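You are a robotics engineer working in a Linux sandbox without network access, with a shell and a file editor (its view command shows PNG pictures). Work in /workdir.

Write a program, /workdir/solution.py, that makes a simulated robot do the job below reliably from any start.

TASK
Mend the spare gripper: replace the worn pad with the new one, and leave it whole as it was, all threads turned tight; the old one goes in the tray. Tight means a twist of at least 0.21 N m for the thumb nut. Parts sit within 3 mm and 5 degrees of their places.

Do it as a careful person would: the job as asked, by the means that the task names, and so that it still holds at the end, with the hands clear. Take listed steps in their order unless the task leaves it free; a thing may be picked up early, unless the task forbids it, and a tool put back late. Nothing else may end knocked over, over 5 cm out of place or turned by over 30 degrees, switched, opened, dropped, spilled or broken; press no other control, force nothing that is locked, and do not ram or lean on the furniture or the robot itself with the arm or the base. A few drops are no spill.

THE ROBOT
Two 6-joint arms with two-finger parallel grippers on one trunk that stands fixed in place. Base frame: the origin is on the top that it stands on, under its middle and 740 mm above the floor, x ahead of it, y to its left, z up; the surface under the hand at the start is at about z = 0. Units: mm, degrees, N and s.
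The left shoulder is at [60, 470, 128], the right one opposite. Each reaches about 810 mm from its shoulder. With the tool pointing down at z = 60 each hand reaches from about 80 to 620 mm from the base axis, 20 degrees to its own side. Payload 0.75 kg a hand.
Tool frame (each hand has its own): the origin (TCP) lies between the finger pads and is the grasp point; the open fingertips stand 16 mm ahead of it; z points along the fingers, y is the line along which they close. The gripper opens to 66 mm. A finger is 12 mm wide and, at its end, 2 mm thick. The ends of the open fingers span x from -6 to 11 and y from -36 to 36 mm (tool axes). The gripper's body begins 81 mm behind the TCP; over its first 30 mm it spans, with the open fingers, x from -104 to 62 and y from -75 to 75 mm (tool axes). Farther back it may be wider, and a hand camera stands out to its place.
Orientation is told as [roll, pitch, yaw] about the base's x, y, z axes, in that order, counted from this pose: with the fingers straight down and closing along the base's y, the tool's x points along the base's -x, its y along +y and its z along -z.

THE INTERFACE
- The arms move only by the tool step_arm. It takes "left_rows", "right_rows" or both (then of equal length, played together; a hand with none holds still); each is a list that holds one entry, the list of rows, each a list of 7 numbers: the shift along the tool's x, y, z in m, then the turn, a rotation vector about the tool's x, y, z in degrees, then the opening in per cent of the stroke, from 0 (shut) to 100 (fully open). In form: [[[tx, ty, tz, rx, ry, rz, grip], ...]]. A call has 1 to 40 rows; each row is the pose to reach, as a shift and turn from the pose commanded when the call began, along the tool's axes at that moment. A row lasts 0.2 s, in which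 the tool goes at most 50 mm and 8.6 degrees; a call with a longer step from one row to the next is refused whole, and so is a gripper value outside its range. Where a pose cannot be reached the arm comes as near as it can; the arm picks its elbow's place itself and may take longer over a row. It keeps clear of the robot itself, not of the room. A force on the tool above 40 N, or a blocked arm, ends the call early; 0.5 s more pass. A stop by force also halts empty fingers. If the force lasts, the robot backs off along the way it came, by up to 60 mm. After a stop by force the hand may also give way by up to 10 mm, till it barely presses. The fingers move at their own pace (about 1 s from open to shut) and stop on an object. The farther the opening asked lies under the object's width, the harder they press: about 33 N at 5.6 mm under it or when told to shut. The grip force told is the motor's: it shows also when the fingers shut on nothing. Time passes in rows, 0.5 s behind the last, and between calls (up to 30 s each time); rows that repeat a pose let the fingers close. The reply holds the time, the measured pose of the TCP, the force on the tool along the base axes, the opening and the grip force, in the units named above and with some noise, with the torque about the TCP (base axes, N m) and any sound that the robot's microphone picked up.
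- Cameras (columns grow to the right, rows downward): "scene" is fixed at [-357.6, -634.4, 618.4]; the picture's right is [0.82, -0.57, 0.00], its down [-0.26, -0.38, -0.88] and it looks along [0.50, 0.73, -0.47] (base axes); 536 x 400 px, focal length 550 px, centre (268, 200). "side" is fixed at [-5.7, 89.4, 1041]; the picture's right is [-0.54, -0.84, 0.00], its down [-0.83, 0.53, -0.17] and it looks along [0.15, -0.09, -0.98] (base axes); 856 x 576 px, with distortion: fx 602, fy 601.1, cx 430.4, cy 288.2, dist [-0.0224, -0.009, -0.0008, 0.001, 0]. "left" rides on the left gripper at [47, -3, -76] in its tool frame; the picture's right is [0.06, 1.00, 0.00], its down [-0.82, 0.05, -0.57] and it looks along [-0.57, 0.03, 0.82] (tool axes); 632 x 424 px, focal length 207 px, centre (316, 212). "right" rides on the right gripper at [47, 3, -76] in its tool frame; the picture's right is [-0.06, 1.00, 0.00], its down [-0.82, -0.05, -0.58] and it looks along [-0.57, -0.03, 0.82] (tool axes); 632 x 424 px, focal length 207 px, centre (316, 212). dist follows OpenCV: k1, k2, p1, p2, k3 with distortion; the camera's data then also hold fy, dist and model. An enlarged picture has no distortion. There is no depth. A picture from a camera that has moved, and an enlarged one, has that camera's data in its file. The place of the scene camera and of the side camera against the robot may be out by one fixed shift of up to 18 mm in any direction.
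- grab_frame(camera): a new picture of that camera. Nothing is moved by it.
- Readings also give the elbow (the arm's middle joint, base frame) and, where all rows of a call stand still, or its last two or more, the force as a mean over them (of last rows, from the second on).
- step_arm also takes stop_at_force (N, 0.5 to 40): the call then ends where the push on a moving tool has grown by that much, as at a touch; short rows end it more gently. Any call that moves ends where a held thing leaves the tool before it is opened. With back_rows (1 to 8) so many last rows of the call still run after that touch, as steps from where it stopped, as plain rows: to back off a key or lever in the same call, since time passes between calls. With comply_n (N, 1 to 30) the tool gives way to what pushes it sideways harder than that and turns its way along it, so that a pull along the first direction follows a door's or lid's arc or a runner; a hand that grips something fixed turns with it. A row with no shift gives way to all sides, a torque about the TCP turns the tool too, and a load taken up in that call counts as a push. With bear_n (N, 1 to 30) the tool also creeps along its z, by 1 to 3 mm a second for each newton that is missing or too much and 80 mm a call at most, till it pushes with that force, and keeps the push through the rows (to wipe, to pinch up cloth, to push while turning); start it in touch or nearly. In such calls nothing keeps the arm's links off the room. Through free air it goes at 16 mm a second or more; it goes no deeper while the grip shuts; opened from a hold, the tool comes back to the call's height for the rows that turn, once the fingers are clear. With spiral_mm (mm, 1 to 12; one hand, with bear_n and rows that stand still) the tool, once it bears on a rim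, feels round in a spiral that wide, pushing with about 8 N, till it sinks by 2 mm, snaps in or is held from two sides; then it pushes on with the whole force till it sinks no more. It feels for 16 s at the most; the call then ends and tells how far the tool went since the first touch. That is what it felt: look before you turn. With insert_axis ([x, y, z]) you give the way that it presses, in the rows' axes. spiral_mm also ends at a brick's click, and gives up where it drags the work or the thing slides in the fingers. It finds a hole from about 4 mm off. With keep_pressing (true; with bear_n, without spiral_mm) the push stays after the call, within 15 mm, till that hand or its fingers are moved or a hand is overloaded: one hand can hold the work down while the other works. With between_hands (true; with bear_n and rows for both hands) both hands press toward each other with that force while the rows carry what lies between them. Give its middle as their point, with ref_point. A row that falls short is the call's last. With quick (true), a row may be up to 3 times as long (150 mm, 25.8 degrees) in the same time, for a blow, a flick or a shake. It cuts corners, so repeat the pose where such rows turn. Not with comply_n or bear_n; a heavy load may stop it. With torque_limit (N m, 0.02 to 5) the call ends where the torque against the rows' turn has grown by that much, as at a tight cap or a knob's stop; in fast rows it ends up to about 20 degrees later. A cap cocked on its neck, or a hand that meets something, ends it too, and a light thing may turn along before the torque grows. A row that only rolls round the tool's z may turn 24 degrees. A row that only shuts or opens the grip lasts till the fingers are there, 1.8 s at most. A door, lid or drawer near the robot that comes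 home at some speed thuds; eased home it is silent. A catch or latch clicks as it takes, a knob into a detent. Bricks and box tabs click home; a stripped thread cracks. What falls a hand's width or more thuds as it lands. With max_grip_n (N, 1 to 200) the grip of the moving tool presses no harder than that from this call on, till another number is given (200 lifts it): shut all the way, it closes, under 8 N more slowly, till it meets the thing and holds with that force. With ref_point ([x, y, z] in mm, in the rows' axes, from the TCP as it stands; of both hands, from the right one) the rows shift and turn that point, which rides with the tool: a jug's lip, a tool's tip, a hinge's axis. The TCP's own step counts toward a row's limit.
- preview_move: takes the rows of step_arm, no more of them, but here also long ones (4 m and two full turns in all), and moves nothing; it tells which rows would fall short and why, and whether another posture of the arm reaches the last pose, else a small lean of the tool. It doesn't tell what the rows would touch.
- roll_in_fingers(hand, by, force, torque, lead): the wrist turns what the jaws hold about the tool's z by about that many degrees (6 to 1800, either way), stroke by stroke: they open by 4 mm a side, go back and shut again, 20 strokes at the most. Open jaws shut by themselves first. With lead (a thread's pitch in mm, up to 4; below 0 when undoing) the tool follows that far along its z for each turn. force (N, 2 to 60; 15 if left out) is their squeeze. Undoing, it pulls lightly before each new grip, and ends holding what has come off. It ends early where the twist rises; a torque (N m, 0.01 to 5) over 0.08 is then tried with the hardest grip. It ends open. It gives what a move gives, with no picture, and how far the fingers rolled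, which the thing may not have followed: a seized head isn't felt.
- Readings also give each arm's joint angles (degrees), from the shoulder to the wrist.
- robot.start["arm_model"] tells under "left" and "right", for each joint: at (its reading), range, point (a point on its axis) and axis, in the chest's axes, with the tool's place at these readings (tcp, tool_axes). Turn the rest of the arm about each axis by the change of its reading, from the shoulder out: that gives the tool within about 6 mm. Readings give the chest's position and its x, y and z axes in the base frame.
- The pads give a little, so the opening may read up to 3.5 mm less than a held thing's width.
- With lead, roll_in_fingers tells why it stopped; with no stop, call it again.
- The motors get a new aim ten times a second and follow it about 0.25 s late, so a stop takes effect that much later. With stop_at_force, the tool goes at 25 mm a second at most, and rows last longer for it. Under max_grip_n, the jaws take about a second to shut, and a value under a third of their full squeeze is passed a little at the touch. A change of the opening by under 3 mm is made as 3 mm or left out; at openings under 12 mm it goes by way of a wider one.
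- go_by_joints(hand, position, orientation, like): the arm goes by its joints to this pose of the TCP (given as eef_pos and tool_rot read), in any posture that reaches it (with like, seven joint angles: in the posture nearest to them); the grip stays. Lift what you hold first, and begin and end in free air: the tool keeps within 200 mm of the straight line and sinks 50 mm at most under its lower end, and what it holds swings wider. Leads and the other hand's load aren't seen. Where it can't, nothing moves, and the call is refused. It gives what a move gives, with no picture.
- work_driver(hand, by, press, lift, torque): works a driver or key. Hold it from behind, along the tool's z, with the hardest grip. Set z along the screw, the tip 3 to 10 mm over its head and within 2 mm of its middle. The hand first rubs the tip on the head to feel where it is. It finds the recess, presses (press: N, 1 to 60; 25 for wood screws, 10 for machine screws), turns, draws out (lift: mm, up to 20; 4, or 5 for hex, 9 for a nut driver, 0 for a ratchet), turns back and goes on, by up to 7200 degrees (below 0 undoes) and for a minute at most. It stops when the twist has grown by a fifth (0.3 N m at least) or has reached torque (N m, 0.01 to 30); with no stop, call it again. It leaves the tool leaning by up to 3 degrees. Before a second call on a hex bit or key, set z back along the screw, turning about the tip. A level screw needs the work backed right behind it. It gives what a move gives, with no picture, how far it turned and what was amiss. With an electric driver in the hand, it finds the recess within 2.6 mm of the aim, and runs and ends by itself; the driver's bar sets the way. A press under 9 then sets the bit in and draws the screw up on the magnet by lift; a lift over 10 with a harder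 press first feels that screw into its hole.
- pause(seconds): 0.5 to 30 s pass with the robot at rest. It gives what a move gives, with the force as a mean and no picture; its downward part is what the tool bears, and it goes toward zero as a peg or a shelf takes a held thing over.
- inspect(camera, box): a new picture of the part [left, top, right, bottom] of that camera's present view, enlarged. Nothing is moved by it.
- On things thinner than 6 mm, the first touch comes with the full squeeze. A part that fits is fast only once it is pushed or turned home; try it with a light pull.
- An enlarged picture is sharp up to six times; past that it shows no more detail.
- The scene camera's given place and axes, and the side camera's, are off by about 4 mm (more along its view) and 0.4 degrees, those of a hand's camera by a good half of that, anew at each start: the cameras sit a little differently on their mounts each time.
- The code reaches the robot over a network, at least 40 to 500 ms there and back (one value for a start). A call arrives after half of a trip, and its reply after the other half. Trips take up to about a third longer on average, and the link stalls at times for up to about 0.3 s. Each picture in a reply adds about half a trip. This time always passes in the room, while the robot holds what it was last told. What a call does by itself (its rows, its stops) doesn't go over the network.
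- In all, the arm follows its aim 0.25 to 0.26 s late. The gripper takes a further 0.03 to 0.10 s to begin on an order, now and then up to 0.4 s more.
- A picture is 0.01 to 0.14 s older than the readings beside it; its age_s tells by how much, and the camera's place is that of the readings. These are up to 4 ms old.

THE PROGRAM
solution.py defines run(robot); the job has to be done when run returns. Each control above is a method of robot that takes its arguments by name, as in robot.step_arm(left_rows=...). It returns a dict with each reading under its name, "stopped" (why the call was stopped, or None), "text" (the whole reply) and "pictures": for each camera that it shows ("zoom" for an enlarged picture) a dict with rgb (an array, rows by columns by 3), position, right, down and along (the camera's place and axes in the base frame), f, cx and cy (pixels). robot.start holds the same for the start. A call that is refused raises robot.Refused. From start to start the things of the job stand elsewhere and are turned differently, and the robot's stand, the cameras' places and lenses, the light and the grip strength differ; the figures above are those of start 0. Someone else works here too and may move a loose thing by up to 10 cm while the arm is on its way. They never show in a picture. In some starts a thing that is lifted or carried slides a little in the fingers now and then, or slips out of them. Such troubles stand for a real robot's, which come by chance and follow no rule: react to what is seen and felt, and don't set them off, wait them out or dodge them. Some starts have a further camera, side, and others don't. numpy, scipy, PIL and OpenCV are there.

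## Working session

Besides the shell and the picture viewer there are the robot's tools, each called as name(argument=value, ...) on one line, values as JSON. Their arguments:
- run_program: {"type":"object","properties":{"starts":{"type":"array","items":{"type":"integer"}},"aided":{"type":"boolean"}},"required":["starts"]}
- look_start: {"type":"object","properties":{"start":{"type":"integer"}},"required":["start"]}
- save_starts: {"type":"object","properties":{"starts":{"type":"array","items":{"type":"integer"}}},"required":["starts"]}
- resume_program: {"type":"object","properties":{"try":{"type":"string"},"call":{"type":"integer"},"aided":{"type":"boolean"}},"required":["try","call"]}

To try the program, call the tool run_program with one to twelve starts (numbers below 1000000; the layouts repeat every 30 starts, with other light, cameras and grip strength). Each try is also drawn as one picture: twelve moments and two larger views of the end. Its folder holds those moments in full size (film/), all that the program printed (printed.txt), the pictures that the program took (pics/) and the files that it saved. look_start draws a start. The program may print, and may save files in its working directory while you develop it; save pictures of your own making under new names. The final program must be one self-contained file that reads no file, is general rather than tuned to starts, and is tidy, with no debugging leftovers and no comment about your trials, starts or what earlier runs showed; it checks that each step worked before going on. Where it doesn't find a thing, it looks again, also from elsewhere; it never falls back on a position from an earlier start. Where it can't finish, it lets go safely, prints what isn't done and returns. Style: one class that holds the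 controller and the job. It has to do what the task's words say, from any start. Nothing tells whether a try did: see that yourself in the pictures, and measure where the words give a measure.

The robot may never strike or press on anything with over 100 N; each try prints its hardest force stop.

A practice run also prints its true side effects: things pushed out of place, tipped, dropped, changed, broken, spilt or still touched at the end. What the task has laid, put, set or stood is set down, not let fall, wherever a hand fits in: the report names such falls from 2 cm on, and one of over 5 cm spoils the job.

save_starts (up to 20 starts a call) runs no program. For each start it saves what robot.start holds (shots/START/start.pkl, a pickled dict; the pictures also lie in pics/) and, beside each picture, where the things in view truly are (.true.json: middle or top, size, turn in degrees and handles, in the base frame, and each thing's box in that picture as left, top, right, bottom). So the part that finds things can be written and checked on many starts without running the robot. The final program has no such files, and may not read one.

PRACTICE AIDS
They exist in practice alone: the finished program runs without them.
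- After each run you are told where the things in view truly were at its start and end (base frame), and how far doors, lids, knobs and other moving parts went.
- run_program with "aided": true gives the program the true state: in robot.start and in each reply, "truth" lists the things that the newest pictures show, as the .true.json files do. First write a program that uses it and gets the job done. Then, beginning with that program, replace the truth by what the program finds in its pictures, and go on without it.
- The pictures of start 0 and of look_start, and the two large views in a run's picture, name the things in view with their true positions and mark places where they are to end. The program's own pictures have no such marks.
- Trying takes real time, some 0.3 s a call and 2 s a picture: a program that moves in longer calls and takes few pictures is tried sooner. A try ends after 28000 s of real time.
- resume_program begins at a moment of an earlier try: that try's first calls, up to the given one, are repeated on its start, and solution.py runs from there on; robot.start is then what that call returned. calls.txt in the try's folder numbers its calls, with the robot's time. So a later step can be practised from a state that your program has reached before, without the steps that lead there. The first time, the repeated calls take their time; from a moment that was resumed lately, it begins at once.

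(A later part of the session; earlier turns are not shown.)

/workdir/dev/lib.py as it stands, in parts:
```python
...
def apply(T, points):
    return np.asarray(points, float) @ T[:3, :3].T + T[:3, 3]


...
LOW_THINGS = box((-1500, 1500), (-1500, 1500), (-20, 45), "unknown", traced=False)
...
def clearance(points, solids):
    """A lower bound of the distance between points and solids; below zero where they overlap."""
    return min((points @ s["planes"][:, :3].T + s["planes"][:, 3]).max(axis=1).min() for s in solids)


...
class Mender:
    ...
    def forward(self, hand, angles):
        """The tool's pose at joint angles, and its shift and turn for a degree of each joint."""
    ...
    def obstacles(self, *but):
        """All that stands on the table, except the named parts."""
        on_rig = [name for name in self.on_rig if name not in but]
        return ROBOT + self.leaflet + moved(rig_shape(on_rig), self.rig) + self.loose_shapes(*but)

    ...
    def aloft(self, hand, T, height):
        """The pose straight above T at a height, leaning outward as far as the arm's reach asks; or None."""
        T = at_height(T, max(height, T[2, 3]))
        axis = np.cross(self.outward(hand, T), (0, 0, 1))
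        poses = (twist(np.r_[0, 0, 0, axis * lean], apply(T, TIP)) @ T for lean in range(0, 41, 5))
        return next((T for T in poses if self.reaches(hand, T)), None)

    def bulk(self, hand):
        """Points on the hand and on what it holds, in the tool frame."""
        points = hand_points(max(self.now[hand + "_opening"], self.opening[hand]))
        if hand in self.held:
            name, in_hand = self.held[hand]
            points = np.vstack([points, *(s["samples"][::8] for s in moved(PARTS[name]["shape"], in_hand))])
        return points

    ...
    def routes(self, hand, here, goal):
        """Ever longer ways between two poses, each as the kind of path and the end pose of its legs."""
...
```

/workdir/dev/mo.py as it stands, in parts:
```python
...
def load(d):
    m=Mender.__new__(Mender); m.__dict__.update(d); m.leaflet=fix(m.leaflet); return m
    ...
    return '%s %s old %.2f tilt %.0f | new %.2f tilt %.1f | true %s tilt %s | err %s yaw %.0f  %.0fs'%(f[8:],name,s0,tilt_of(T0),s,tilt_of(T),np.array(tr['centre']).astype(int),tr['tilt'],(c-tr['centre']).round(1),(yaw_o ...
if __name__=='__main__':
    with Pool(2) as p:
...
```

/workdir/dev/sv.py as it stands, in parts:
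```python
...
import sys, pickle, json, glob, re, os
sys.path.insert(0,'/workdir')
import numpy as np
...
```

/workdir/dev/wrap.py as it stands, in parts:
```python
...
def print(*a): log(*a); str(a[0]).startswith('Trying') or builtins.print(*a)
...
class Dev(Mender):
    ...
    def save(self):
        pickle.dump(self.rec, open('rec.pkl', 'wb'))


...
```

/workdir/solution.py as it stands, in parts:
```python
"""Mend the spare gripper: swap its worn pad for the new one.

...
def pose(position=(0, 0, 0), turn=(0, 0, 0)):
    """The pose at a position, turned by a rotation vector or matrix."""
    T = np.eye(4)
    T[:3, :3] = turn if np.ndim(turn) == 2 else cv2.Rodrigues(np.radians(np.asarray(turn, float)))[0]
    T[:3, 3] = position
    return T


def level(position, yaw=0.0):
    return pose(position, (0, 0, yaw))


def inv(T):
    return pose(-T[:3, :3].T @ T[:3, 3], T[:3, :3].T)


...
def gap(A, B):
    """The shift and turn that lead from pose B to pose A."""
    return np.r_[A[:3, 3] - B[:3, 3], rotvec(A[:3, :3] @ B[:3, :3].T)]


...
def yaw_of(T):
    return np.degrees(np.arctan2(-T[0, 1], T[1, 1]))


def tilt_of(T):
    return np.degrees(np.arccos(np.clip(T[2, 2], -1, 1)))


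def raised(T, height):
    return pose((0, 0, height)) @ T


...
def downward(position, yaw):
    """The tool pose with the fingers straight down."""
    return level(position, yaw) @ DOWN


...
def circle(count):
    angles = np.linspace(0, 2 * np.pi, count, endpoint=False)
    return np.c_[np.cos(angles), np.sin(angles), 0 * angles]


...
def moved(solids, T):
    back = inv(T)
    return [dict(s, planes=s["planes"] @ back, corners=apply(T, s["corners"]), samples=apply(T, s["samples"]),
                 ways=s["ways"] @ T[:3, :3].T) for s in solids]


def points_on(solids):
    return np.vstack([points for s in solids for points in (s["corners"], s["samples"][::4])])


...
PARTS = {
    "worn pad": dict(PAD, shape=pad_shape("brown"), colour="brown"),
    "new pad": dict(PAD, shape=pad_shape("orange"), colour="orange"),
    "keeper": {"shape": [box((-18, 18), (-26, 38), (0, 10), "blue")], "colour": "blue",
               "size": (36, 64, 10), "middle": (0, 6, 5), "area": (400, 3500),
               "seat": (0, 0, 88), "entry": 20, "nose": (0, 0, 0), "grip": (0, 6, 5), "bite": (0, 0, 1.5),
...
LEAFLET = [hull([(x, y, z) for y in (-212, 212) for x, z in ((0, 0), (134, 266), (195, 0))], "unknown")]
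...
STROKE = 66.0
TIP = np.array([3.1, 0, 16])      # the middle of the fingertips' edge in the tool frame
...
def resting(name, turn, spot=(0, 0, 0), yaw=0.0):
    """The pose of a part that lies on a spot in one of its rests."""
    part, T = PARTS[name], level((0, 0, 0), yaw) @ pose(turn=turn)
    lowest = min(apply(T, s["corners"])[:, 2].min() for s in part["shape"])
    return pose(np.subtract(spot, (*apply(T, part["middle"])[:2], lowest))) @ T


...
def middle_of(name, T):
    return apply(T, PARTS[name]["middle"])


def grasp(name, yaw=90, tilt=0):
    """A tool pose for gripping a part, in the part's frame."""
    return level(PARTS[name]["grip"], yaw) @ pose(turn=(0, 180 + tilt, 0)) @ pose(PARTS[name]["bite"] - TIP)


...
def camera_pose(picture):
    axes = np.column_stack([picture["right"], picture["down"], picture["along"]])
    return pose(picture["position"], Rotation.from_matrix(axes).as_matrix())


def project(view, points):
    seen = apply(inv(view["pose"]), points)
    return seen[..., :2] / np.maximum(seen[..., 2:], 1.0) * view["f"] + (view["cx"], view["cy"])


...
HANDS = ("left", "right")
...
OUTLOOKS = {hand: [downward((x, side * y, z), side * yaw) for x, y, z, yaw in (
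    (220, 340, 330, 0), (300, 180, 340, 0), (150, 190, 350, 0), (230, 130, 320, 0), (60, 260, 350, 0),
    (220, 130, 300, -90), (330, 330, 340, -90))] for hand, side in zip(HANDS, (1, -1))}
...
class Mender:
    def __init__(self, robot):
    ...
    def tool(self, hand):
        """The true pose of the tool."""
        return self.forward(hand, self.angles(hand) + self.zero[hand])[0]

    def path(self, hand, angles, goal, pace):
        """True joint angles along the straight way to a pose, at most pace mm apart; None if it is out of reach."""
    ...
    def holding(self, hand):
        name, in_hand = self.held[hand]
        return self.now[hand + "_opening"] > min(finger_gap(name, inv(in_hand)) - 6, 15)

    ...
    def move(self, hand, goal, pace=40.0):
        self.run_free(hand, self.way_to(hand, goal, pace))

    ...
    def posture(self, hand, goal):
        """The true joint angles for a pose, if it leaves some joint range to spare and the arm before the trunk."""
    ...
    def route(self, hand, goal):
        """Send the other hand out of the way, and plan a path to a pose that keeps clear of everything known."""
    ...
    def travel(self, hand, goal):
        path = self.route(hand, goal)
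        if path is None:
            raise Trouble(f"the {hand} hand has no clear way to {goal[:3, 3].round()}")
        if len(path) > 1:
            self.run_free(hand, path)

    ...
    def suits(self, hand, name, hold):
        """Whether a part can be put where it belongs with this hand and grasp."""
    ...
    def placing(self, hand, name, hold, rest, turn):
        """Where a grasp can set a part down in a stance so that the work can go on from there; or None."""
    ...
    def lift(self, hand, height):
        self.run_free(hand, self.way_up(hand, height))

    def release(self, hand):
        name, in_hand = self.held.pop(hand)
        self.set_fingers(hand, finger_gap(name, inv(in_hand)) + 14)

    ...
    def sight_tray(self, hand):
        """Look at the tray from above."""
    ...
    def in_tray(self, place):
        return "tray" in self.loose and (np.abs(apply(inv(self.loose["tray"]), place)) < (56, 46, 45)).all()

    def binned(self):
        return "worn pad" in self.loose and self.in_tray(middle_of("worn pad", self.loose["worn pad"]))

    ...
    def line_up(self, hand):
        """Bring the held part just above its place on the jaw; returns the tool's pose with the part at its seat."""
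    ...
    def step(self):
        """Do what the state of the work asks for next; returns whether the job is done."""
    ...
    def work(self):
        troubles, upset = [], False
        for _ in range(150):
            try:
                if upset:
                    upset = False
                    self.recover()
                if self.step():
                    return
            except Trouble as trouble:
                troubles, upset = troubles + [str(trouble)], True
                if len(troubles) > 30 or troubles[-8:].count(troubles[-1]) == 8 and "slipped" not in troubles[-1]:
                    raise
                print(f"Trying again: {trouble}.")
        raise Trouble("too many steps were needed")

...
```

```bash
cd /workdir && cat > dev/r1.py <<'E'
import sys, pickle, json, time
sys.path.insert(0,'/workdir')
import numpy as np
from solution import *
np.set_printoptions(precision=1, suppress=True, linewidth=200)
class R: pass
r=R(); r.start=pickle.load(open('shots/262/start.pkl','rb')); r.Refused=Exception
m=Mender(r)
m.rig=level((220,-78,0),0); m.main='right'; m.on_rig=['new pad']
m.leaflet=moved(LEAFLET, level((466,-45,0),12)@pose((-100,0,0)))
m.loose={'nut':resting('nut',(0,0,0),(119,-162,0)),'tray':level((223,-275,0),18)}
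def put(hand,T):
    q=m.posture(hand,T); assert q is not None
    m.angles=lambda h,q=q,hand=hand,old=m.angles: q if h==hand else old(h)
    return q
put('left',OUTLOOKS['left'][0])
for n in ('238_right','241_right','261_zoom','280_right'):
    p=json.load(open(f'runs/054_start262/pics/{n}.json')); T=camera_pose(p)@inv(m.mount['right']); print(n,T[:3,3],T[:3,2]*100,T[:3,0]*100,m.posture('right',T))
    if n=='261_zoom': here=T
q=put('right',here)
for tilt in (-45,-30,30,45):
  for yaw in (90,-90):
    hold=grasp('keeper',yaw,tilt); goal=m.rig@raised(pose(PARTS['keeper']['seat']),32)@hold
    m.held={'right':('keeper',inv(hold))}
    print(yaw,tilt,goal[:3,3],goal[:3,2]*100,'suits',m.suits('right','keeper',hold),'post',m.posture('right',goal),'route',m.route('right',goal) is not None)
print(np.array(m.model['right']['range']))
E
python dev/r1.py
```

```text
238_right [  96.7 -106.7   69.4] [  -0.2   -1.  -100. ] [70.9 70.5 -0.8] [  84.2    8.9  110.3    0.    61.4 -140.7]
241_right [   7.  -130.3   60. ] [ 36.7  35.4 -86. ] [60.  61.6 51. ] [115.2   1.7 128.7 -41.4  47.  -82.2]
261_zoom [  22.4 -113.9   57.9] [ 35.7  35.1 -86.6] [60.9 61.5 50. ] [110.8   3.3 126.9 -40.8  44.6 -86.1]
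280_right [  89.8 -268.4   83.7] [ 49.7  -0.7 -86.8] [86.7 -2.5 49.7] [108.9 -16.6 142.4 -30.3  68.2 -54.7]
90 -45 [220.  -80.1 137.4] [  0.   70.7 -70.7] suits True post [ 57.2  -4.1 124.8  51.3  29.4 -72. ] route True
-90 -45 [220.  -63.9 137.4] [  0.  -70.7 -70.7] suits False post None route False
90 -30 [220.  -76.6 139.1] [  0.   50.  -86.6] suits True post [ 61.4  -0.3 113.1  20.8  42.3 -41.1] route True
-90 -30 [220.  -67.4 139.1] [  0.  -50.  -86.6] suits True post [ 72.3  36.9  56.9  -9.6 114.6 160.5] route False
90 30 [220.  -62.1 136. ] [ -0.  -50.  -86.6] suits True post [ 72.5  38.4  54.9  -9.6 115.3 -19.5] route False
-90 30 [220.  -81.9 136. ] [ -0.   50.  -86.6] suits True post [ 61.   -0.9 114.5  21.5  41.6 137.9] route True
90 45 [220.  -59.6 133.1] [ -0.  -70.7 -70.7] suits False post None route False
-90 45 [220.  -84.4 133.1] [ -0.   70.7 -70.7] suits True post [ 56.8  -4.3 126.   53.2  29.  105.7] route True
[[-175.  175.]
 [-104.   70.]
 [   0.    0.]
 [   2.  178.]
 [-175.  175.]
 [-105.  126.]
 [-175.  175.]]
```

```bash
cd /workdir && cat >> dev/r1.py <<'E'
hand='right'; hold=grasp('keeper',90,30); goal=m.rig@raised(pose(PARTS['keeper']['seat']),32)@hold; m.held={'right':('keeper',inv(hold))}
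for z in (140,150,170,190,230,290): 
    T=m.aloft(hand,goal,z); print(z, None if T is None else (T[:3,3],T[:3,2]*100,m.posture(hand,T)))
angles=q; points, solids = m.bulk(hand), [LOW_THINGS] + m.obstacles()
margins = [min(15, *(clearance(apply(T, points), [s]) - 3 for T in (here, goal))) for s in solids]
for route in m.routes(hand, here, goal):
    path=[angles]; why='ok'
    for i,(way,stop) in enumerate(route):
        leg = None if stop is None else way(hand, path[-1], stop, 25)
        if leg is None: why=f'leg {i}/{len(route)} {way.__name__} none stop={None if stop is None else stop[:3,3]}'; break
        swept = np.vstack([apply(m.forward(hand, a)[0], points) for a in (*leg, *(leg[1:] + leg[:-1]) / 2)])
        bad=[(k,round(clearance(swept,[s]),1),round(mg,1)) for k,(s,mg) in enumerate(zip(solids,margins)) if clearance(swept,[s])<mg]
        if bad: why=f'leg {i}/{len(route)} {way.__name__} to {stop[:3,3]} hits {bad[:3]}'; break
        path+=list(leg[1:])
    print(why)
E
python dev/r1.py | tail -70 | cut -c1-200
```

```text
 [-175.  175.]
 [-105.  126.]
 [-175.  175.]]
140 (array([220. , -62.1, 140. ]), array([ -0. , -50. , -86.6]), array([ 72.5,  38.3,  54.2,  -9.7, 116. , -19.6]))
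150 (array([220. , -62.1, 150. ]), array([ -0. , -50. , -86.6]), array([ 72.5,  38.3,  52.5,  -9.8, 117.8, -19.9]))
170 (array([220. , -62.1, 170. ]), array([ -0. , -50. , -86.6]), array([ 72.5,  38.4,  48.4, -10.2, 121.7, -20.7]))
190 (array([219.6, -63.1, 190.8]), array([  2.8, -42.8, -90.3]), array([ 72.6,  34.1,  50.6, -10.2, 118.9, -20. ]))
230 (array([219.2, -64.2, 231.5]), array([  5.8, -35.3, -93.4]), array([ 72.8,  31. ,  46.7, -10.7, 120.8, -20.3]))
290 (array([218.2, -66.5, 292.7]), array([ 11.9, -19.8, -97.3]), array([ 73.1,  26.4,  40.7, -11.6, 121.5, -20.4]))
leg 0/1 path to [220.  -62.1 136. ] hits [(2, np.float64(-18.5), 15), (3, np.float64(-12.4), 15), (13, np.float64(8.2), 15)]
leg 1/3 path to [220.  -62.1 136. ] hits [(3, np.float64(-12.4), 15), (19, np.float64(10.8), np.float64(11.2))]
leg 1/3 swing to [220.  -62.1 136. ] hits [(3, np.float64(-25.0), 15), (19, np.float64(11.0), np.float64(11.2))]
leg 1/4 path to [210. -88. 130.] hits [(3, np.float64(-5.5), 15), (19, np.float64(6.0), np.float64(11.2))]
leg 1/4 swing to [210. -88. 130.] hits [(3, np.float64(-14.8), 15), (19, np.float64(5.9), np.float64(11.2))]
leg 1/5 path to [ 210.  -113.9  130. ] hits [(3, np.float64(5.7), 15), (19, np.float64(8.6), np.float64(11.2))]
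leg 1/5 swing to [ 210.  -113.9  130. ] hits [(3, np.float64(-1.0), 15), (19, np.float64(6.3), np.float64(11.2))]
leg 1/3 path to [219.6 -63.1 190.8] hits [(3, np.float64(-11.3), 15)]
leg 1/3 swing to [219.6 -63.1 190.8] hits [(3, np.float64(-25.7), 15)]
leg 1/4 path to [210. -88. 190.] hits [(3, np.float64(-5.5), 15)]
leg 1/4 swing to [210. -88. 190.] hits [(3, np.float64(-15.6), 15)]
leg 1/5 path to [ 210.  -113.9  190. ] hits [(3, np.float64(5.7), 15)]
leg 1/5 swing to [ 210.  -113.9  190. ] hits [(3, np.float64(-2.6), 15)]
leg 1/3 path to [219.2 -64.2 231.5] hits [(3, np.float64(-10.0), 15)]
leg 1/3 swing to [219.2 -64.2 231.5] hits [(3, np.float64(-24.5), 15)]
leg 1/4 path to [209.2 -90.1 231.5] hits [(3, np.float64(-2.9), 15)]
leg 1/4 swing to [209.2 -90.1 231.5] hits [(3, np.float64(-12.8), 15)]
leg 1/5 path to [ 209.6 -114.9  230.8] hits [(3, np.float64(6.9), 15)]
leg 1/5 swing to [ 209.6 -114.9  230.8] hits [(3, np.float64(-1.1), 15)]
leg 1/3 path to [218.2 -66.5 292.7] hits [(3, np.float64(-6.7), 15)]
leg 1/3 swing to [218.2 -66.5 292.7] hits [(3, np.float64(-22.0), 15)]
leg 1/4 path to [208.2 -92.5 292.7] hits [(3, np.float64(0.7), 15)]
leg 1/4 swing to [208.2 -92.5 292.7] hits [(3, np.float64(-8.0), 15)]
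leg 1/5 path to [ 208.6 -117.2  292.1] hits [(3, np.float64(10.0), 15)]
leg 1/5 swing to [ 208.6 -117.2  292.1] hits [(3, np.float64(2.5), 15)]
leg 1/3 path to [217.3 -69.  343.3] hits [(3, np.float64(-2.5), 15)]
leg 1/3 swing to [217.3 -69.  343.3] hits [(3, np.float64(2.4), 15)]
leg 1/4 path to [207.3 -95.  343.3] hits [(3, np.float64(5.3), 15)]
leg 1/4 swing to [207.3 -95.  343.3] hits [(3, np.float64(1.4), 15)]
leg 1/5 path to [ 207.6 -119.6  343. ] hits [(3, np.float64(14.1), 15)]
leg 1/5 swing to [ 207.6 -119.6  343. ] hits [(3, np.float64(7.8), 15)]
leg 0/2 path to [220.  -62.1 136. ] hits [(2, np.float64(-18.5), 15), (3, np.float64(-12.4), 15), (13, np.float64(8.2), 15)]
leg 0/2 swing to [220.  -62.1 136. ] hits [(1, np.float64(11.0), 15), (2, np.float64(-15.6), 15), (3, np.float64(-27.3), 15)]
leg 0/3 path to [210. -88. 130.] hits [(2, np.float64(-18.1), 15), (3, np.float64(-5.5), 15), (13, np.float64(10.1), 15)]
leg 0/3 swing to [210. -88. 130.] hits [(1, np.float64(11.9), 15), (2, np.float64(-18.1), 15), (3, np.float64(-14.5), 15)]
leg 0/4 path to [ 210.  -113.9  130. ] hits [(2, np.float64(-7.0), 15), (3, np.float64(5.7), 15), (13, np.float64(10.1), 15)]
leg 0/4 swing to [ 210.  -113.9  130. ] hits [(2, np.float64(-13.6), 15), (3, np.float64(-0.5), 15), (12, np.float64(13.3), 15)]
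leg 0/2 path to [219.6 -63.1 190.8] hits [(2, np.float64(5.3), 15), (3, np.float64(-11.3), 15)]
leg 0/2 swing to [219.6 -63.1 190.8] hits [(1, np.float64(9.1), 15), (2, np.float64(-7.7), 15), (3, np.float64(-23.0), 15)]
leg 0/3 path to [210. -88. 190.] hits [(2, np.float64(3.5), 15), (3, np.float64(-5.5), 15)]
leg 0/3 swing to [210. -88. 190.] hits [(1, np.float64(14.4), 15), (2, np.float64(-3.6), 15), (3, np.float64(-18.6), 15)]
leg 0/4 path to [ 210.  -113.9  190. ] hits [(2, np.float64(7.1), 15), (3, np.float64(5.7), 15)]
leg 0/4 swing to [ 210.  -113.9  190. ] hits [(2, np.float64(-2.3), 15), (3, np.float64(-5.4), 15)]
leg 0/2 path to [219.2 -64.2 231.5] hits [(2, np.float64(9.3), 15), (3, np.float64(-10.0), 15)]
leg 0/2 swing to [219.2 -64.2 231.5] hits [(1, np.float64(9.9), 15), (2, np.float64(-5.2), 15), (3, np.float64(-26.5), 15)]
leg 0/3 path to [209.2 -90.1 231.5] hits [(2, np.float64(14.2), 15), (3, np.float64(-2.9), 15)]
leg 0/3 swing to [209.2 -90.1 231.5] hits [(1, np.float64(13.0), 15), (2, np.float64(-0.3), 15), (3, np.float64(-18.8), 15)]
leg 0/4 path to [ 209.6 -114.9  230.8] hits [(3, np.float64(6.9), 15)]
leg 0/4 swing to [ 209.6 -114.9  230.8] hits [(2, np.float64(3.6), 15), (3, np.float64(-8.5), 15)]
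leg 0/2 path to [218.2 -66.5 292.7] hits [(3, np.float64(-6.7), 15)]
leg 0/2 swing to [218.2 -66.5 292.7] hits [(1, np.float64(8.5), 15), (2, np.float64(-3.3), 15), (3, np.float64(-25.3), 15)]
leg 0/3 path to [208.2 -92.5 292.7] hits [(3, np.float64(0.7), 15)]
leg 0/3 swing to [208.2 -92.5 292.7] hits [(1, np.float64(12.0), 15), (2, np.float64(3.4), 15), (3, np.float64(-25.7), 15)]
leg 0/4 path to [ 208.6 -117.2  292.1] hits [(3, np.float64(10.0), 15)]
leg 0/4 swing to [ 208.6 -117.2  292.1] hits [(1, np.float64(14.6), 15), (2, np.float64(4.1), 15), (3, np.float64(-15.1), 15)]
leg 0/2 path to [217.3 -69.  343.3] hits [(3, np.float64(-2.6), 15)]
leg 0/2 swing to [217.3 -69.  343.3] hits [(1, np.float64(7.6), 15), (2, np.float64(-3.3), 15), (3, np.float64(-27.4), 15)]
leg 0/3 path to [207.3 -95.  343.3] hits [(3, np.float64(5.3), 15)]
leg 0/3 swing to [207.3 -95.  343.3] hits [(1, np.float64(11.3), 15), (2, np.float64(1.2), 15), (3, np.float64(-24.1), 15)]
leg 0/4 path to [ 207.6 -119.6  343. ] hits [(3, np.float64(14.1), 15)]
leg 0/4 swing to [ 207.6 -119.6  343. ] hits [(1, np.float64(12.9), 15), (2, np.float64(5.6), 15), (3, np.float64(-22.5), 15)]
```

```bash
cd /workdir && nproc && free -g | head -2 && ls runs/*/cp_s02_*.pkl | wc -l && ls runs/*/cp_s02_*.pkl | tail -3 && cat > dev/ks.py <<'E'
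"""kinematic stress test of the planner: perfect sensing, random part poses"""
import os
os.environ['OMP_NUM_THREADS']='1'; os.environ['OPENBLAS_NUM_THREADS']='1'
import sys, pickle, glob, time, io, contextlib, re, importlib.util
import numpy as np, cv2
cv2.setNumThreads(1)
spec=importlib.util.spec_from_file_location('sol', os.environ.get('SOL','/workdir/solution.py')); S=importlib.util.module_from_spec(spec); spec.loader.exec_module(S)
globals().update({k:v for k,v in vars(S).items() if not k.startswith('__')})
np.set_printoptions(precision=0, suppress=True, linewidth=200)
class Stub: Refused=ZeroDivisionError
class Sim(Mender):
    def angles(self,h): return self.q[h]
    def call(self,control,**a): return {'text':'','stopped':None}
    def play(self,h,aims,**o):
        self.q[h]=self.aim[h]=np.array(list(aims)[-1]); self.active=h; return None
    def follow(self,h,path,**o):
        self.play(h,[path[-1]-self.zero[h]]); return None,0*path[-1]
    def run_free(self,h,path): self.follow(h,path)
    def send(self,h,rows,aim,**o): self.play(h,[aim])
    def settle(self,h,goal,*a,**k): self.move(h,goal,5)
    def set_fingers(self,h,o,**k):
        self.opening[h]=o
        if h not in self.held: self.now[h+'_opening']=o
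        return self.now[h+'_opening']
    def close_on(self,h,name,w): self.opening[h]=0; self.now[h+'_opening']=w
    def look(self,h): return None
    def with_load(self,v): return v
    def review(self,v): pass
    def sight(self,h,name):
        self.loose[name]=self.true[name]; return True
    def sight_held(self,h): self.sure=True; return True
    def visit_rig(self,h,place): self.travel(h,self.rig@place); return self.rig,None
    def check_seat(self,h,name): pass
    def check_tray(self,h): self.opening[h]=STROKE; self.sight_tray(h)
    def search(self,name):
        if name in self.true: self.loose[name]=self.true[name]
    def sink(self,h,floor,force): pass
    def lower(self,h,goal,force): self.move(h,goal,4)
    def put_on(self,h):
        name=self.held[h][0]; goal=self.line_up(h); self.move(h,goal,4); self.release(h); self.on_rig.append(name); self.lift(h,40)
    def start_nut(self,h):
        self.travel(h,self.rig@downward((0,0,150),90)); self.release(h); self.on_rig.append('nut'); self.torque=1
    def set_down(self,h,T):
        name=self.held[h][0]; z=4*(name=='worn pad' and self.in_tray(middle_of(name,T)))
        # the rest it comes to
        best=max(((pose(turn=r)[2,:3]@T[2,:3] if name!='nut' else np.cos(np.radians(tilt_of(pose(turn=r))-tilt_of(T))),r) for r in PARTS[name]['rests']),key=lambda e:e[0])[1]
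        Rs=[resting(name,best,middle_of(name,T)*(1,1,0)+(0,0,z),y) for y in range(0,360,2)]
        self.true[name]=min(Rs,key=lambda R:np.linalg.norm(gap(R,T)[3:]) if name!='nut' else -R[:3,2]@T[:3,2])
        self.log.append(f'set {name} {middle_of(name,T)}')
        super().set_down(h,T)
    def slide(self,h,name,how,start,end):
        self.true[name]=end@inv(start)@self.true[name]; self.log.append(f'{how} {name}')
        del self.loose[name]; self.vain.append((h,start)); self.set_fingers(h,0)
        self.move(h,start,8); self.move(h,end,5); self.lift(h,45)
    def next_move(self,name):
        r=super().next_move(name); return r
    def carry(self,h,name,T):
        super().carry(h,name,T); self.log.append(f'grip {name} {h} tilt {180-tilt_of(self.tool(h)):.0f}')
def states():
    seen={}
    for f in sorted(glob.glob('/workdir/runs/0[345]*/cp_s02_*.pkl')):
        seen[int(re.search(r'start(\d+)',f).group(1))%30]=f
    return [seen[k] for k in sorted(seen)]
FILES=states()
def make(seed):
    rng=np.random.default_rng(seed); d=pickle.load(open(FILES[seed%len(FILES)],'rb'))
    if d['free'] is None or 'tray' not in d['loose']: return None
    r=Stub(); r.start=dict(d['now'],pictures=d['lens'])
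    m=Sim.__new__(Sim); m.zero={h:np.zeros(6) for h in HANDS}; m.q={h:np.zeros(6) for h in HANDS}; Mender.__init__(m,r)
    for k in ('rig','main','free','leaflet','zero','mount'): setattr(m,k,d[k])
    m.q={h:m.posture(h,OUTLOOKS[h][0])-m.zero[h] for h in HANDS}; m.aim=dict(m.q); m.log=[]
    m.loose={'tray':d['loose']['tray']}
    name=['worn pad','new pad','keeper','nut'][rng.integers(4)]
    m.on_rig={'worn pad':[],'new pad':[],'keeper':['new pad'],'nut':['new pad','keeper']}[name]
    if name!='worn pad': m.loose['worn pad']=resting('worn pad',(0,0,0),m.loose['tray'][:3,3]*(1,1,0)+(0,0,4),yaw_of(m.loose['tray']))
    for other in ('nut','keeper','new pad'):
        if other not in m.on_rig and other!=name:
            if other=='new pad' and 'new pad' in d['loose']: m.loose[other]=d['loose'][other]; continue
            hold=grasp(other); T=m.placing(m.main,other,hold,np.eye(3),np.eye(3))
            if T is None: return None
            m.loose[other]=T
    # near where it lay or was carried
    for _ in range(500):
        base={'new pad':d['loose'].get('new pad',m.rig)[:3,3],'worn pad':apply(m.rig,(0,-50,0))}.get(name,apply(m.rig,(-110,-90,0)))
        if rng.random()<0.3: base=apply(m.rig,(0,0,0))
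        p=base*(1,1,0)+circle(360)[rng.integers(360)]*rng.uniform(0,130)
        rests=PARTS[name]['rests']; rest=rests[0] if rng.random()<0.5 else rests[rng.integers(len(rests))]
        T=resting(name,rest,p,rng.uniform(0,360))
        if p[0]>-20 and clearance(points_on(moved(PARTS[name]['shape'],T)),m.obstacles())>0.5 and not m.in_tray(p): break
    else: return None
    m.loose[name]=T; m.true=dict(m.loose); m.name=name; m.case=f'{name} at {p} rest {rest} rig {m.rig[:2,3]}'
    return m
def one(seed):
    m=make(seed)
    if m is None: return seed,None,'',[],0
    t=time.process_time(); out=io.StringIO(); ok=True; step=m.step
    def until(): return (m.binned() and not m.held if m.name=='worn pad' else m.name in m.on_rig) or step()
    m.step=until
    try:
        with contextlib.redirect_stdout(out): m.work()
    except Trouble as e: ok=False; m.log.append('FAIL '+str(e))
    except Exception as e:
        import traceback; ok=False; m.log.append('CRASH '+traceback.format_exc())
    tr=out.getvalue().replace('Trying again: ','').splitlines()
    return seed,ok,m.case,m.log+sorted({f'{tr.count(x)}x {x}' for x in tr}),time.process_time()-t
if __name__=='__main__':
    from multiprocessing import Pool
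    seeds=range(*map(int,sys.argv[1].split('-'))) if '-' in sys.argv[1] else map(int,sys.argv[1].split(','))
    n=bad=tro=0; res=[]
    with Pool(int(os.environ.get('NP',os.cpu_count()))) as P:
        for seed,ok,case,log,t in P.imap_unordered(one,seeds):
            if ok is None: continue
            n+=1; bad+=not ok; tr=any(re.match(r'\d+x ',x) for x in log); tro+=tr
            print('OK  ' if ok and not tr else 'TRO ' if ok else 'BAD ',seed,case,'%.0fs'%t,'|','; '.join(log)[:700],flush=True)
    print('TOTAL',n,'bad',bad,'troubled',tro)
E
time timeout 500 python dev/ks.py 0-24 | cut -c1-330
```

```text
2
               total        used        free      shared  buff/cache   available
Mem:               3           0           3           0           0           3
152
runs/052_start238/cp_s02_19.pkl
runs/052_start242/cp_s02_19.pkl
runs/052_start243/cp_s02_19.pkl
OK   0 nut at [  17. -119.    0.] rest (90, 0, 0) rig [221. -27.] 4s | grip nut right tilt 30; set nut [ 120. -120.   13.]; grip nut right tilt 0
OK   1 new pad at [142.  46.   0.] rest (-90, 0, 0) rig [ 269. -126.] 8s | grip new pad left tilt 0; set new pad [ 80. 140.  12.]; grip new pad right tilt 45
OK   2 nut at [190.   5.   0.] rest (90, 0, 0) rig [275. -27.] 5s | grip nut right tilt 15; set nut [ 300. -220.   16.]; grip nut right tilt 43
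OK   4 keeper at [ 271. -266.    0.] rest (0, 0, 0) rig [ 263. -131.] 1s | grip keeper right tilt 15
OK   3 nut at [ 175. -208.    0.] rest (0, 0, 0) rig [ 268. -129.] 3s | grip nut right tilt 0
OK   5 keeper at [ 192. -190.    0.] rest (0, 0, 0) rig [ 273. -174.] 1s | grip keeper right tilt 30
OK   6 new pad at [120. 241.   0.] rest (0, 0, 0) rig [170. -75.] 2s | grip new pad left tilt 0
OK   7 nut at [  51. -285.    0.] rest (0, 0, 0) rig [ 231. -122.] 3s | grip nut right tilt 0
OK   9 new pad at [148. -66.   0.] rest (0, 0, 0) rig [ 274. -131.] 2s | grip new pad right tilt 0
OK   8 keeper at [  46. -133.    0.] rest (0, 0, 0) rig [176. -82.] 3s | grip keeper right tilt 0
OK   11 worn pad at [ 435. -151.    0.] rest (0, 0, 0) rig [327. -79.] 2s | grip worn pad right tilt 0; set worn pad [ 329. -237.   29.]
OK   12 keeper at [151. -53.   0.] rest (0, 0, 0) rig [279. -21.] 1s | grip keeper right tilt 0
OK   13 nut at [ 158. -122.    0.] rest (90, 0, 0) rig [268. -31.] 7s | grip nut right tilt 0; set nut [ 120. -100.   15.]; grip nut right tilt 2; set nut [ 120. -100.   12.]; grip nut right tilt 0
OK   14 worn pad at [ 289. -126.    0.] rest (0, 0, 0) rig [219. -30.] 1s | grip worn pad right tilt 0; set worn pad [ 138. -198.   29.]
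OK   15 nut at [ 267. -162.    0.] rest (0, 0, 0) rig [270. -25.] 3s | grip nut right tilt 0
OK   16 keeper at [ 158. -175.    0.] rest (0, 0, 0) rig [277. -78.] 1s | grip keeper right tilt 0
OK   17 keeper at [203.   7.   0.] rest (0, 0, 0) rig [274. -28.] 2s | drag keeper; grip keeper left tilt 0
OK   18 nut at [179. -93.   0.] rest (0, 0, 0) rig [318. -24.] 3s | grip nut right tilt 0
OK   19 keeper at [  21. -147.    0.] rest (0, 0, 0) rig [163. -75.] 2s | grip keeper right tilt 0
OK   10 nut at [ 329. -110.    0.] rest (0, 0, 0) rig [226. -81.] 26s | grip nut right tilt 15; set nut [ 160. -300.   12.]; grip nut right tilt 0
OK   20 nut at [ 155. -104.    0.] rest (0, 0, 0) rig [268. -30.] 3s | grip nut right tilt 0
OK   21 new pad at [136. 188.   0.] rest (0, 0, 0) rig [265. -73.] 2s | grip new pad left tilt 0
OK   22 nut at [   9. -139.    0.] rest (0, 0, 0) rig [224. -77.] 2s | grip nut right tilt 0
OK   23 worn pad at [ 158. -134.    0.] rest (180, 0, 0) rig [219. -75.] 1s | grip worn pad right tilt 15; set worn pad [ 253. -239.   31.]
TOTAL 24 bad 0 troubled 0
real	0m47.552s
user	1m32.053s
sys	0m0.491s
```

```bash
cd /workdir && SOL=/workdir/dev/final_v4.py timeout 570 python dev/ks.py 24-324 > /tmp/ks_a.txt; grep -v '^OK' /tmp/ks_a.txt | cut -c1-420; wc -l /tmp/ks_a.txt
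```

```text
TRO  90 keeper at [ 65. -69.   0.] rest (0, 0, 0) rig [221. -27.] 13s | grip keeper right tilt 15; 1x the left hand has no clear way to [ 97. -80.  59.].
BAD  104 keeper at [ 90. -69.   0.] rest (0, 0, 0) rig [219. -30.] 66s | push keeper; push keeper; FAIL the keeper lies where neither hand can take it; 7x the keeper lies where neither hand can take it.
TRO  149 new pad at [158.   6.   0.] rest (180, 0, 0) rig [277. -26.] 35s | grip new pad left tilt 15; set new pad [140.   0.  27.]; grip new pad right tilt 30; set new pad [  80. -200.   16.]; grip new pad right tilt 30; set new pad [ 100. -200.   26.]; grip new pad right tilt 0; 1x the left hand has no clear way to [140. -30.  65.].
BAD  162 keeper at [355.  15.   0.] rest (0, 0, 0) rig [279. -21.] 30s | FAIL the keeper lies where neither hand can take it; 7x the keeper lies where neither hand can take it.
BAD  246 keeper at [ 58. -61.   0.] rest (0, 0, 0) rig [170. -75.] 36s | FAIL the keeper lies where neither hand can take it; 7x the keeper lies where neither hand can take it.
TRO  314 new pad at [353. 331.   0.] rest (0, -90, 0) rig [219. -30.] 15s | push new pad; grip new pad left tilt 30; set new pad [100.  80.  28.]; grip new pad right tilt 0; 1x the left hand has no clear way to [101.  81.  96.].
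299 /tmp/ks_a.txt
```

```bash
cd /workdir && (SOL=/workdir/dev/final_v4.py NP=1 nohup python dev/ks.py 324-900 > /tmp/ks_b.txt 2>&1 &) ; cat > dev/mv.py <<'E'
import glob, pickle, numpy as np
np.set_printoptions(precision=0, suppress=True, linewidth=200)
n=0
for f in sorted(glob.glob('/workdir/runs/*/rec.pkl')):
    try: rec=pickle.load(open(f,'rb'))
    except Exception: continue
    last={}; anyt=False
    for k,(c,a,r) in enumerate(rec):
        hands=[np.array(r[h+'_eef_pos']) for h in ('left','right') if h+'_eef_pos' in r]
        for t in r.get('truth') or []:
            if 'centre' not in t: continue
            anyt=True
            p=np.array(t['centre'],float)
            if p[2]>35 or t['name'] in ('leaflet','work gloves'): continue
            key=t['name']
            if key in last:
                q,yaw,kk=last[key]
                if np.linalg.norm(p-q)>12 and abs(p[2]-q[2])<0.6:
                    # no hand low near it in between
                    near=min((np.linalg.norm(np.array(rr[h+'_eef_pos'])-q) for _,_,rr in rec[kk:k+1] for h in ('left','right') if h+'_eef_pos' in rr),default=999)
                    if near>42: print(f.split('/')[-2],key,q,'->',p,'d %.0f'%np.linalg.norm(p-q),'yaw',yaw,t['yaw'],'r %.0f'%np.hypot(*p[:2]),'call',kk,k)
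            last[key]=p,t['yaw'],k
    n+=anyt
print(n,'aided runs')
E
python dev/mv.py
```

```text
021_start2 thumb nut [126. -36.  15.] -> [ 30. -50.  15.] d 97 yaw -173.0 -167.0 r 58 call 73 74
021_start27 new pad [273. 290.  26.] -> [330. 280.  26.] d 58 yaw 121.0 146.0 r 433 call 133 134
023_start25 tray [ 190. -258.   15.] -> [ 206. -260.   15.] d 16 yaw -99.0 -110.0 r 332 call 469 470
025_start1 new pad [155.  40.  26.] -> [127. -16.  26.] d 63 yaw -143.0 -152.0 r 128 call 192 193
025_start1 new pad [127. -16.  26.] -> [117. -35.  26.] d 21 yaw -152.0 -153.0 r 122 call 193 194
025_start1 thumb nut [  14. -346.    9.] -> [  69. -299.    9.] d 72 yaw -105.0 -82.0 r 307 call 363 366
025_start14 pad keeper [ 240. -281.    5.] -> [ 278. -266.    5.] d 41 yaw 134.0 134.0 r 385 call 184 185
025_start14 pad keeper [ 278. -266.    5.] -> [ 292. -261.    5.] d 15 yaw 134.0 133.0 r 392 call 185 186
025_start14 pad keeper [ 300. -257.    5.] -> [ 323. -248.    5.] d 25 yaw 137.0 139.0 r 407 call 187 188
025_start24 new pad [353. -84.  26.] -> [ 386. -139.   26.] d 64 yaw 173.0 165.0 r 410 call 118 119
025_start29 thumb nut [157. -79.   9.] -> [138. -74.   9.] d 20 yaw 105.0 106.0 r 157 call 254 255
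025_start29 thumb nut [138. -74.   9.] -> [ 99. -63.   9.] d 41 yaw 106.0 107.0 r 117 call 255 256
025_start29 thumb nut [ 99. -63.   9.] -> [ 87. -60.   9.] d 12 yaw 107.0 107.0 r 106 call 256 257
026_start31 pad keeper [ 138. -222.    5.] -> [  89. -258.    5.] d 61 yaw 180.0 172.0 r 273 call 224 225
026_start36 new pad [165. 240.  26.] -> [ 73. 227.  26.] d 93 yaw -92.0 -70.0 r 238 call 126 127
026_start37 pad keeper [  77. -166.    5.] -> [ 85. -80.   5.] d 86 yaw -89.0 -89.0 r 117 call 171 172
037_start56 new pad [145. 111.  26.] -> [121. 193.  26.] d 85 yaw -116.0 -105.0 r 228 call 126 127
037_start61 new pad [155.  40.  26.] -> [121. -28.  26.] d 76 yaw -143.0 -152.0 r 124 call 122 123
037_start62 new pad [135.  52.  26.] -> [161. 125.  26.] d 77 yaw -46.0 -57.0 r 204 call 134 135
037_start71 thumb nut [ 214. -160.    9.] -> [ 191. -114.    9.] d 51 yaw 117.0 118.0 r 222 call 216 217
038_start61 new pad [ 102. -257.   24.] -> [ 302. -481.   24.] d 300 yaw -44.0 -46.0 r 568 call 20 25
040_start100 new pad [ 292. -252.   17.] -> [ 291. -285.   17.] d 33 yaw 134.0 -169.0 r 407 call 321 322
040_start100 new pad [ 291. -285.   17.] -> [ 287. -346.   17.] d 61 yaw -169.0 141.0 r 450 call 322 323
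040_start102 thumb nut [-434. -387. -725.] -> [  450. -1088.  -725.] d 1128 yaw -38.0 -39.0 r 1177 call 78 79
040_start103 pad keeper [167.  -5.   5.] -> [115. -23.   5.] d 55 yaw -105.0 -113.0 r 117 call 280 281
040_start104 tray [ 139. -194.   15.] -> [ 118. -207.   15.] d 25 yaw -65.0 -55.0 r 238 call 72 73
042_start116 new pad [145. 111.  26.] -> [155. 184.  26.] d 74 yaw -116.0 -109.0 r 241 call 131 132
042_start116 new pad [155. 184.  26.] -> [158. 201.  26.] d 17 yaw -109.0 -103.0 r 256 call 132 133
042_start117 worn pad [ 219. -296.   17.] -> [ 216. -355.   17.] d 59 yaw 133.0 128.0 r 416 call 190 191
042_start118 new pad [212. 156.  26.] -> [221. 117.  26.] d 40 yaw -89.0 -94.0 r 250 call 195 198
042_start123 new pad [177. 152.  26.] -> [179.  89.  26.] d 63 yaw 47.0 51.0 r 200 call 201 202
045_start126 new pad [76. 34. 20.] -> [60. 97. 20.] d 65 yaw -11.0 -10.0 r 114 call 244 245
045_start128 thumb nut [ 270. -158.    9.] -> [ 307. -187.    9.] d 47 yaw -169.0 -157.0 r 359 call 310 319
045_start128 thumb nut [ 178. -223.   15.] -> [ 179. -186.   15.] d 37 yaw -91.0 87.0 r 258 call 388 389
045_start131 new pad [114. 190.  26.] -> [110. 211.  26.] d 21 yaw -135.0 -131.0 r 238 call 211 214
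046_start125 worn pad [360. -66.  14.] -> [365.   6.  14.] d 72 yaw -71.0 -93.0 r 365 call 5 6
047_start143 thumb nut [ 104. -164.    9.] -> [  54. -201.    9.] d 62 yaw 14.0 14.0 r 208 call 237 238
047_start143 thumb nut [  99. -161.   15.] -> [ 100. -175.   15.] d 14 yaw 91.0 91.0 r 202 call 316 317
047_start143 thumb nut [  99. -158.   15.] -> [  99. -171.   15.] d 13 yaw -90.0 90.0 r 198 call 387 388
047_start144 new pad [348. -84.  26.] -> [ 355. -137.   26.] d 53 yaw 166.0 161.0 r 381 call 156 157
047_start145 new pad [202. 184.  26.] -> [281. 217.  26.] d 86 yaw 141.0 147.0 r 355 call 191 192
047_start146 new pad [145. 111.  26.] -> [101.  25.  26.] d 97 yaw -116.0 -128.0 r 104 call 223 224
047_start147 new pad [273. 290.  26.] -> [261. 371.  26.] d 82 yaw 121.0 117.0 r 454 call 128 129
048_start148 new pad [214. 157.  26.] -> [267. 217.  26.] d 80 yaw -88.0 -93.0 r 344 call 120 121
048_start150 pad keeper [ 159. -157.    5.] -> [ 114. -225.    5.] d 82 yaw 135.0 121.0 r 252 call 202 203
048_start150 pad keeper [ 114. -225.    5.] -> [ 105. -240.    5.] d 17 yaw 121.0 125.0 r 262 call 203 204
048_start155 pad keeper [ 137. -187.    5.] -> [  57. -173.    5.] d 81 yaw -91.0 -68.0 r 182 call 210 211
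050_start162 new pad [140.  55.  26.] -> [137. 150.  26.] d 95 yaw 31.0 18.0 r 203 call 131 132
050_start163 new pad [108.  55.  26.] -> [175. 117.  26.] d 91 yaw -121.0 -125.0 r 211 call 146 147
172 aided runs
```

```bash
cd /workdir && python - <<'E'
from PIL import Image
import json
fs=['107_right','115_zoom','118_right','119_zoom','128_right','129_zoom']
ims=[Image.open(f'runs/054_start262/pics/{f}.png').convert('RGB') for f in fs]
for f in fs: print(f, json.load(open(f'runs/054_start262/pics/{f}.json')))
W=Image.new('RGB',(632*3,424*2))
for i,im in enumerate(ims):
    im.thumbnail((632,424)); W.paste(im,(632*(i%3),424*(i//3)))
W.resize((1422,636)).save('/tmp/m.png')
E
sed -n 80,118p runs/054_start262/calls.txt | tr '\n' ';'; grep -v '^OK' /tmp/ks_b.txt | cut -c1-330
```

```text
107_right {'position': [215.6, -117.7, 224.4], 'right': [-0.9985, 0.052, 0.0182], 'down': [0.0531, 0.824, 0.5641], 'along': [0.0143, 0.5642, -0.8255], 'f': 206.6, 'cx': 316.0, 'cy': 212.0, 'age_s': 0.022}
115_zoom {'position': [219.2, -119.5, 222.8], 'right': [-0.998, 0.0596, 0.0218], 'down': [0.0617, 0.8305, 0.5536], 'along': [0.0149, 0.5539, -0.8325], 'f': 453.9, 'cx': 332.5, 'cy': 305.4, 'age_s': 0.025}
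118_right {'position': [88.9, -147.9, 161.9], 'right': [0.7531, 0.6578, -0.0096], 'down': [0.534, -0.6027, 0.5929], 'along': [0.3842, -0.4517, -0.8052], 'f': 206.6, 'cx': 316.0, 'cy': 212.0, 'age_s': 0.026}
119_zoom {'position': [88.9, -147.9, 161.9], 'right': [0.7531, 0.6578, -0.0097], 'down': [0.534, -0.6026, 0.5929], 'along': [0.3842, -0.4517, -0.8052], 'f': 463.0, 'cx': 333.9, 'cy': 305.0, 'age_s': 0.036}
128_right {'position': [133.9, -73.9, 159.1], 'right': [0.6526, -0.7576, 0.0153], 'down': [-0.6093, -0.5126, 0.605], 'along': [-0.4505, -0.4042, -0.7961], 'f': 206.6, 'cx': 316.0, 'cy': 212.0, 'age_s': 0.028}
129_zoom {'position': [133.9, -73.9, 159.1], 'right': [0.6527, -0.7575, 0.0153], 'down': [-0.6093, -0.5127, 0.6049], 'along': [-0.4504, -0.4042, -0.7961], 'f': 461.4, 'cx': 332.7, 'cy': 304.7, 'age_s': 0.038}
80 136.3 s step_arm;81 137.2 s step_arm;82 138.9 s step_arm;83 142.3 s step_arm;84 147.9 s step_arm;85 148.0 s grab_frame;86 148.8 s inspect;87 151.1 s step_arm;88 153.4 s step_arm;89 155.2 s step_arm;90 156.7 s step_arm;91 160.1 s step_arm;92 160.2 s inspect;93 168.0 s step_arm;94 168.1 s grab_frame;95 168.3 s inspect;96 170.7 s step_arm;97 172.5 s step_arm;98 173.6 s step_arm;99 176.8 s step_arm;100 183.8 s step_arm;101 189.7 s step_arm;102 189.8 s grab_frame;103 190.0 s inspect;104 193.0 s step_arm;105 194.8 s step_arm;106 195.7 s step_arm;107 197.4 s step_arm;108 200.8 s step_arm;109 207.4 s step_arm;110 207.6 s grab_frame;111 212.1 s step_arm;112 212.2 s grab_frame;113 212.4 s inspect;114 214.2 s step_arm;115 214.3 s grab_frame;116 214.5 s inspect;117 219.1 s step_arm;118 219.2 s grab_frame;
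```

View /tmp/m.png

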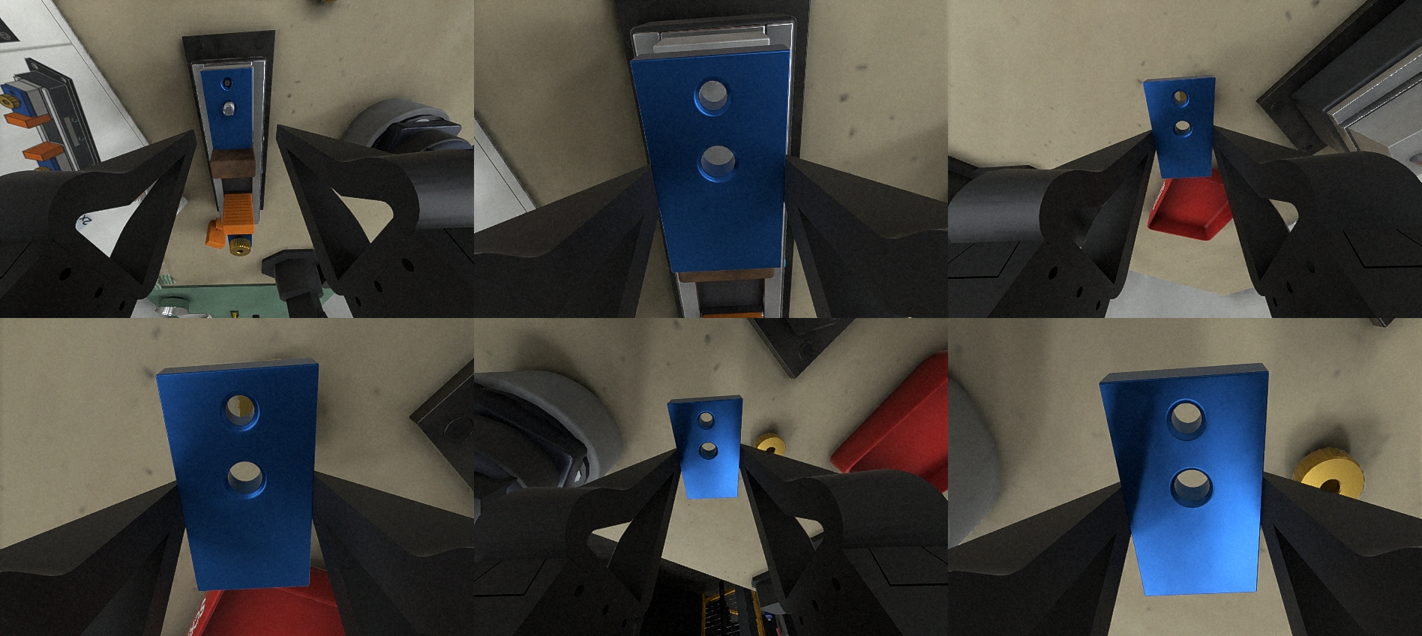

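```bash
cd /workdir && cat >> /tmp/x.py <<'E'
E
python - <<'E'
import sys, pickle, json
sys.path.insert(0,'/workdir')
import numpy as np
from PIL import Image
from solution import *
np.set_printoptions(precision=1, suppress=True, linewidth=200)
class R: pass
r=R(); r.start=pickle.load(open('shots/262/start.pkl','rb')); r.Refused=Exception
m=Mender(r)
for n in ('096_right','107_right','118_right','128_right'):
    p=json.load(open(f'runs/054_start262/pics/{n}.json')); T=camera_pose(p)@inv(m.mount['right']); print(n,apply(T,TIP),yaw_of(T))
    v=dict(p,pose=camera_pose(p)); print('   true nut at pixel',project(v,np.array([119,-162,15.])))
ims=[Image.open(f'runs/054_start262/pics/{f}.png').convert('RGB') for f in ('096_right','107_right')]
W=Image.new('RGB',(632*2,424))
for i,im in enumerate(ims): W.paste(im,(632*i,0))
W.save('/tmp/m.png')
E
```

```text
096_right [ 123.5 -166.3   73.5] 179.12899902484398
   true nut at pixel [311.6 149.7]
107_right [215.1 -74.6 131.3] 90.39604656107292
   true nut at pixel [443.4 -13.3]
118_right [ 119.5 -182.7   70.3] -45.489058220209635
   true nut at pixel [338.5 117.2]
128_right [  99.3 -106.9   68.3] -135.88232917650987
   true nut at pixel [388.1 168.7]
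```

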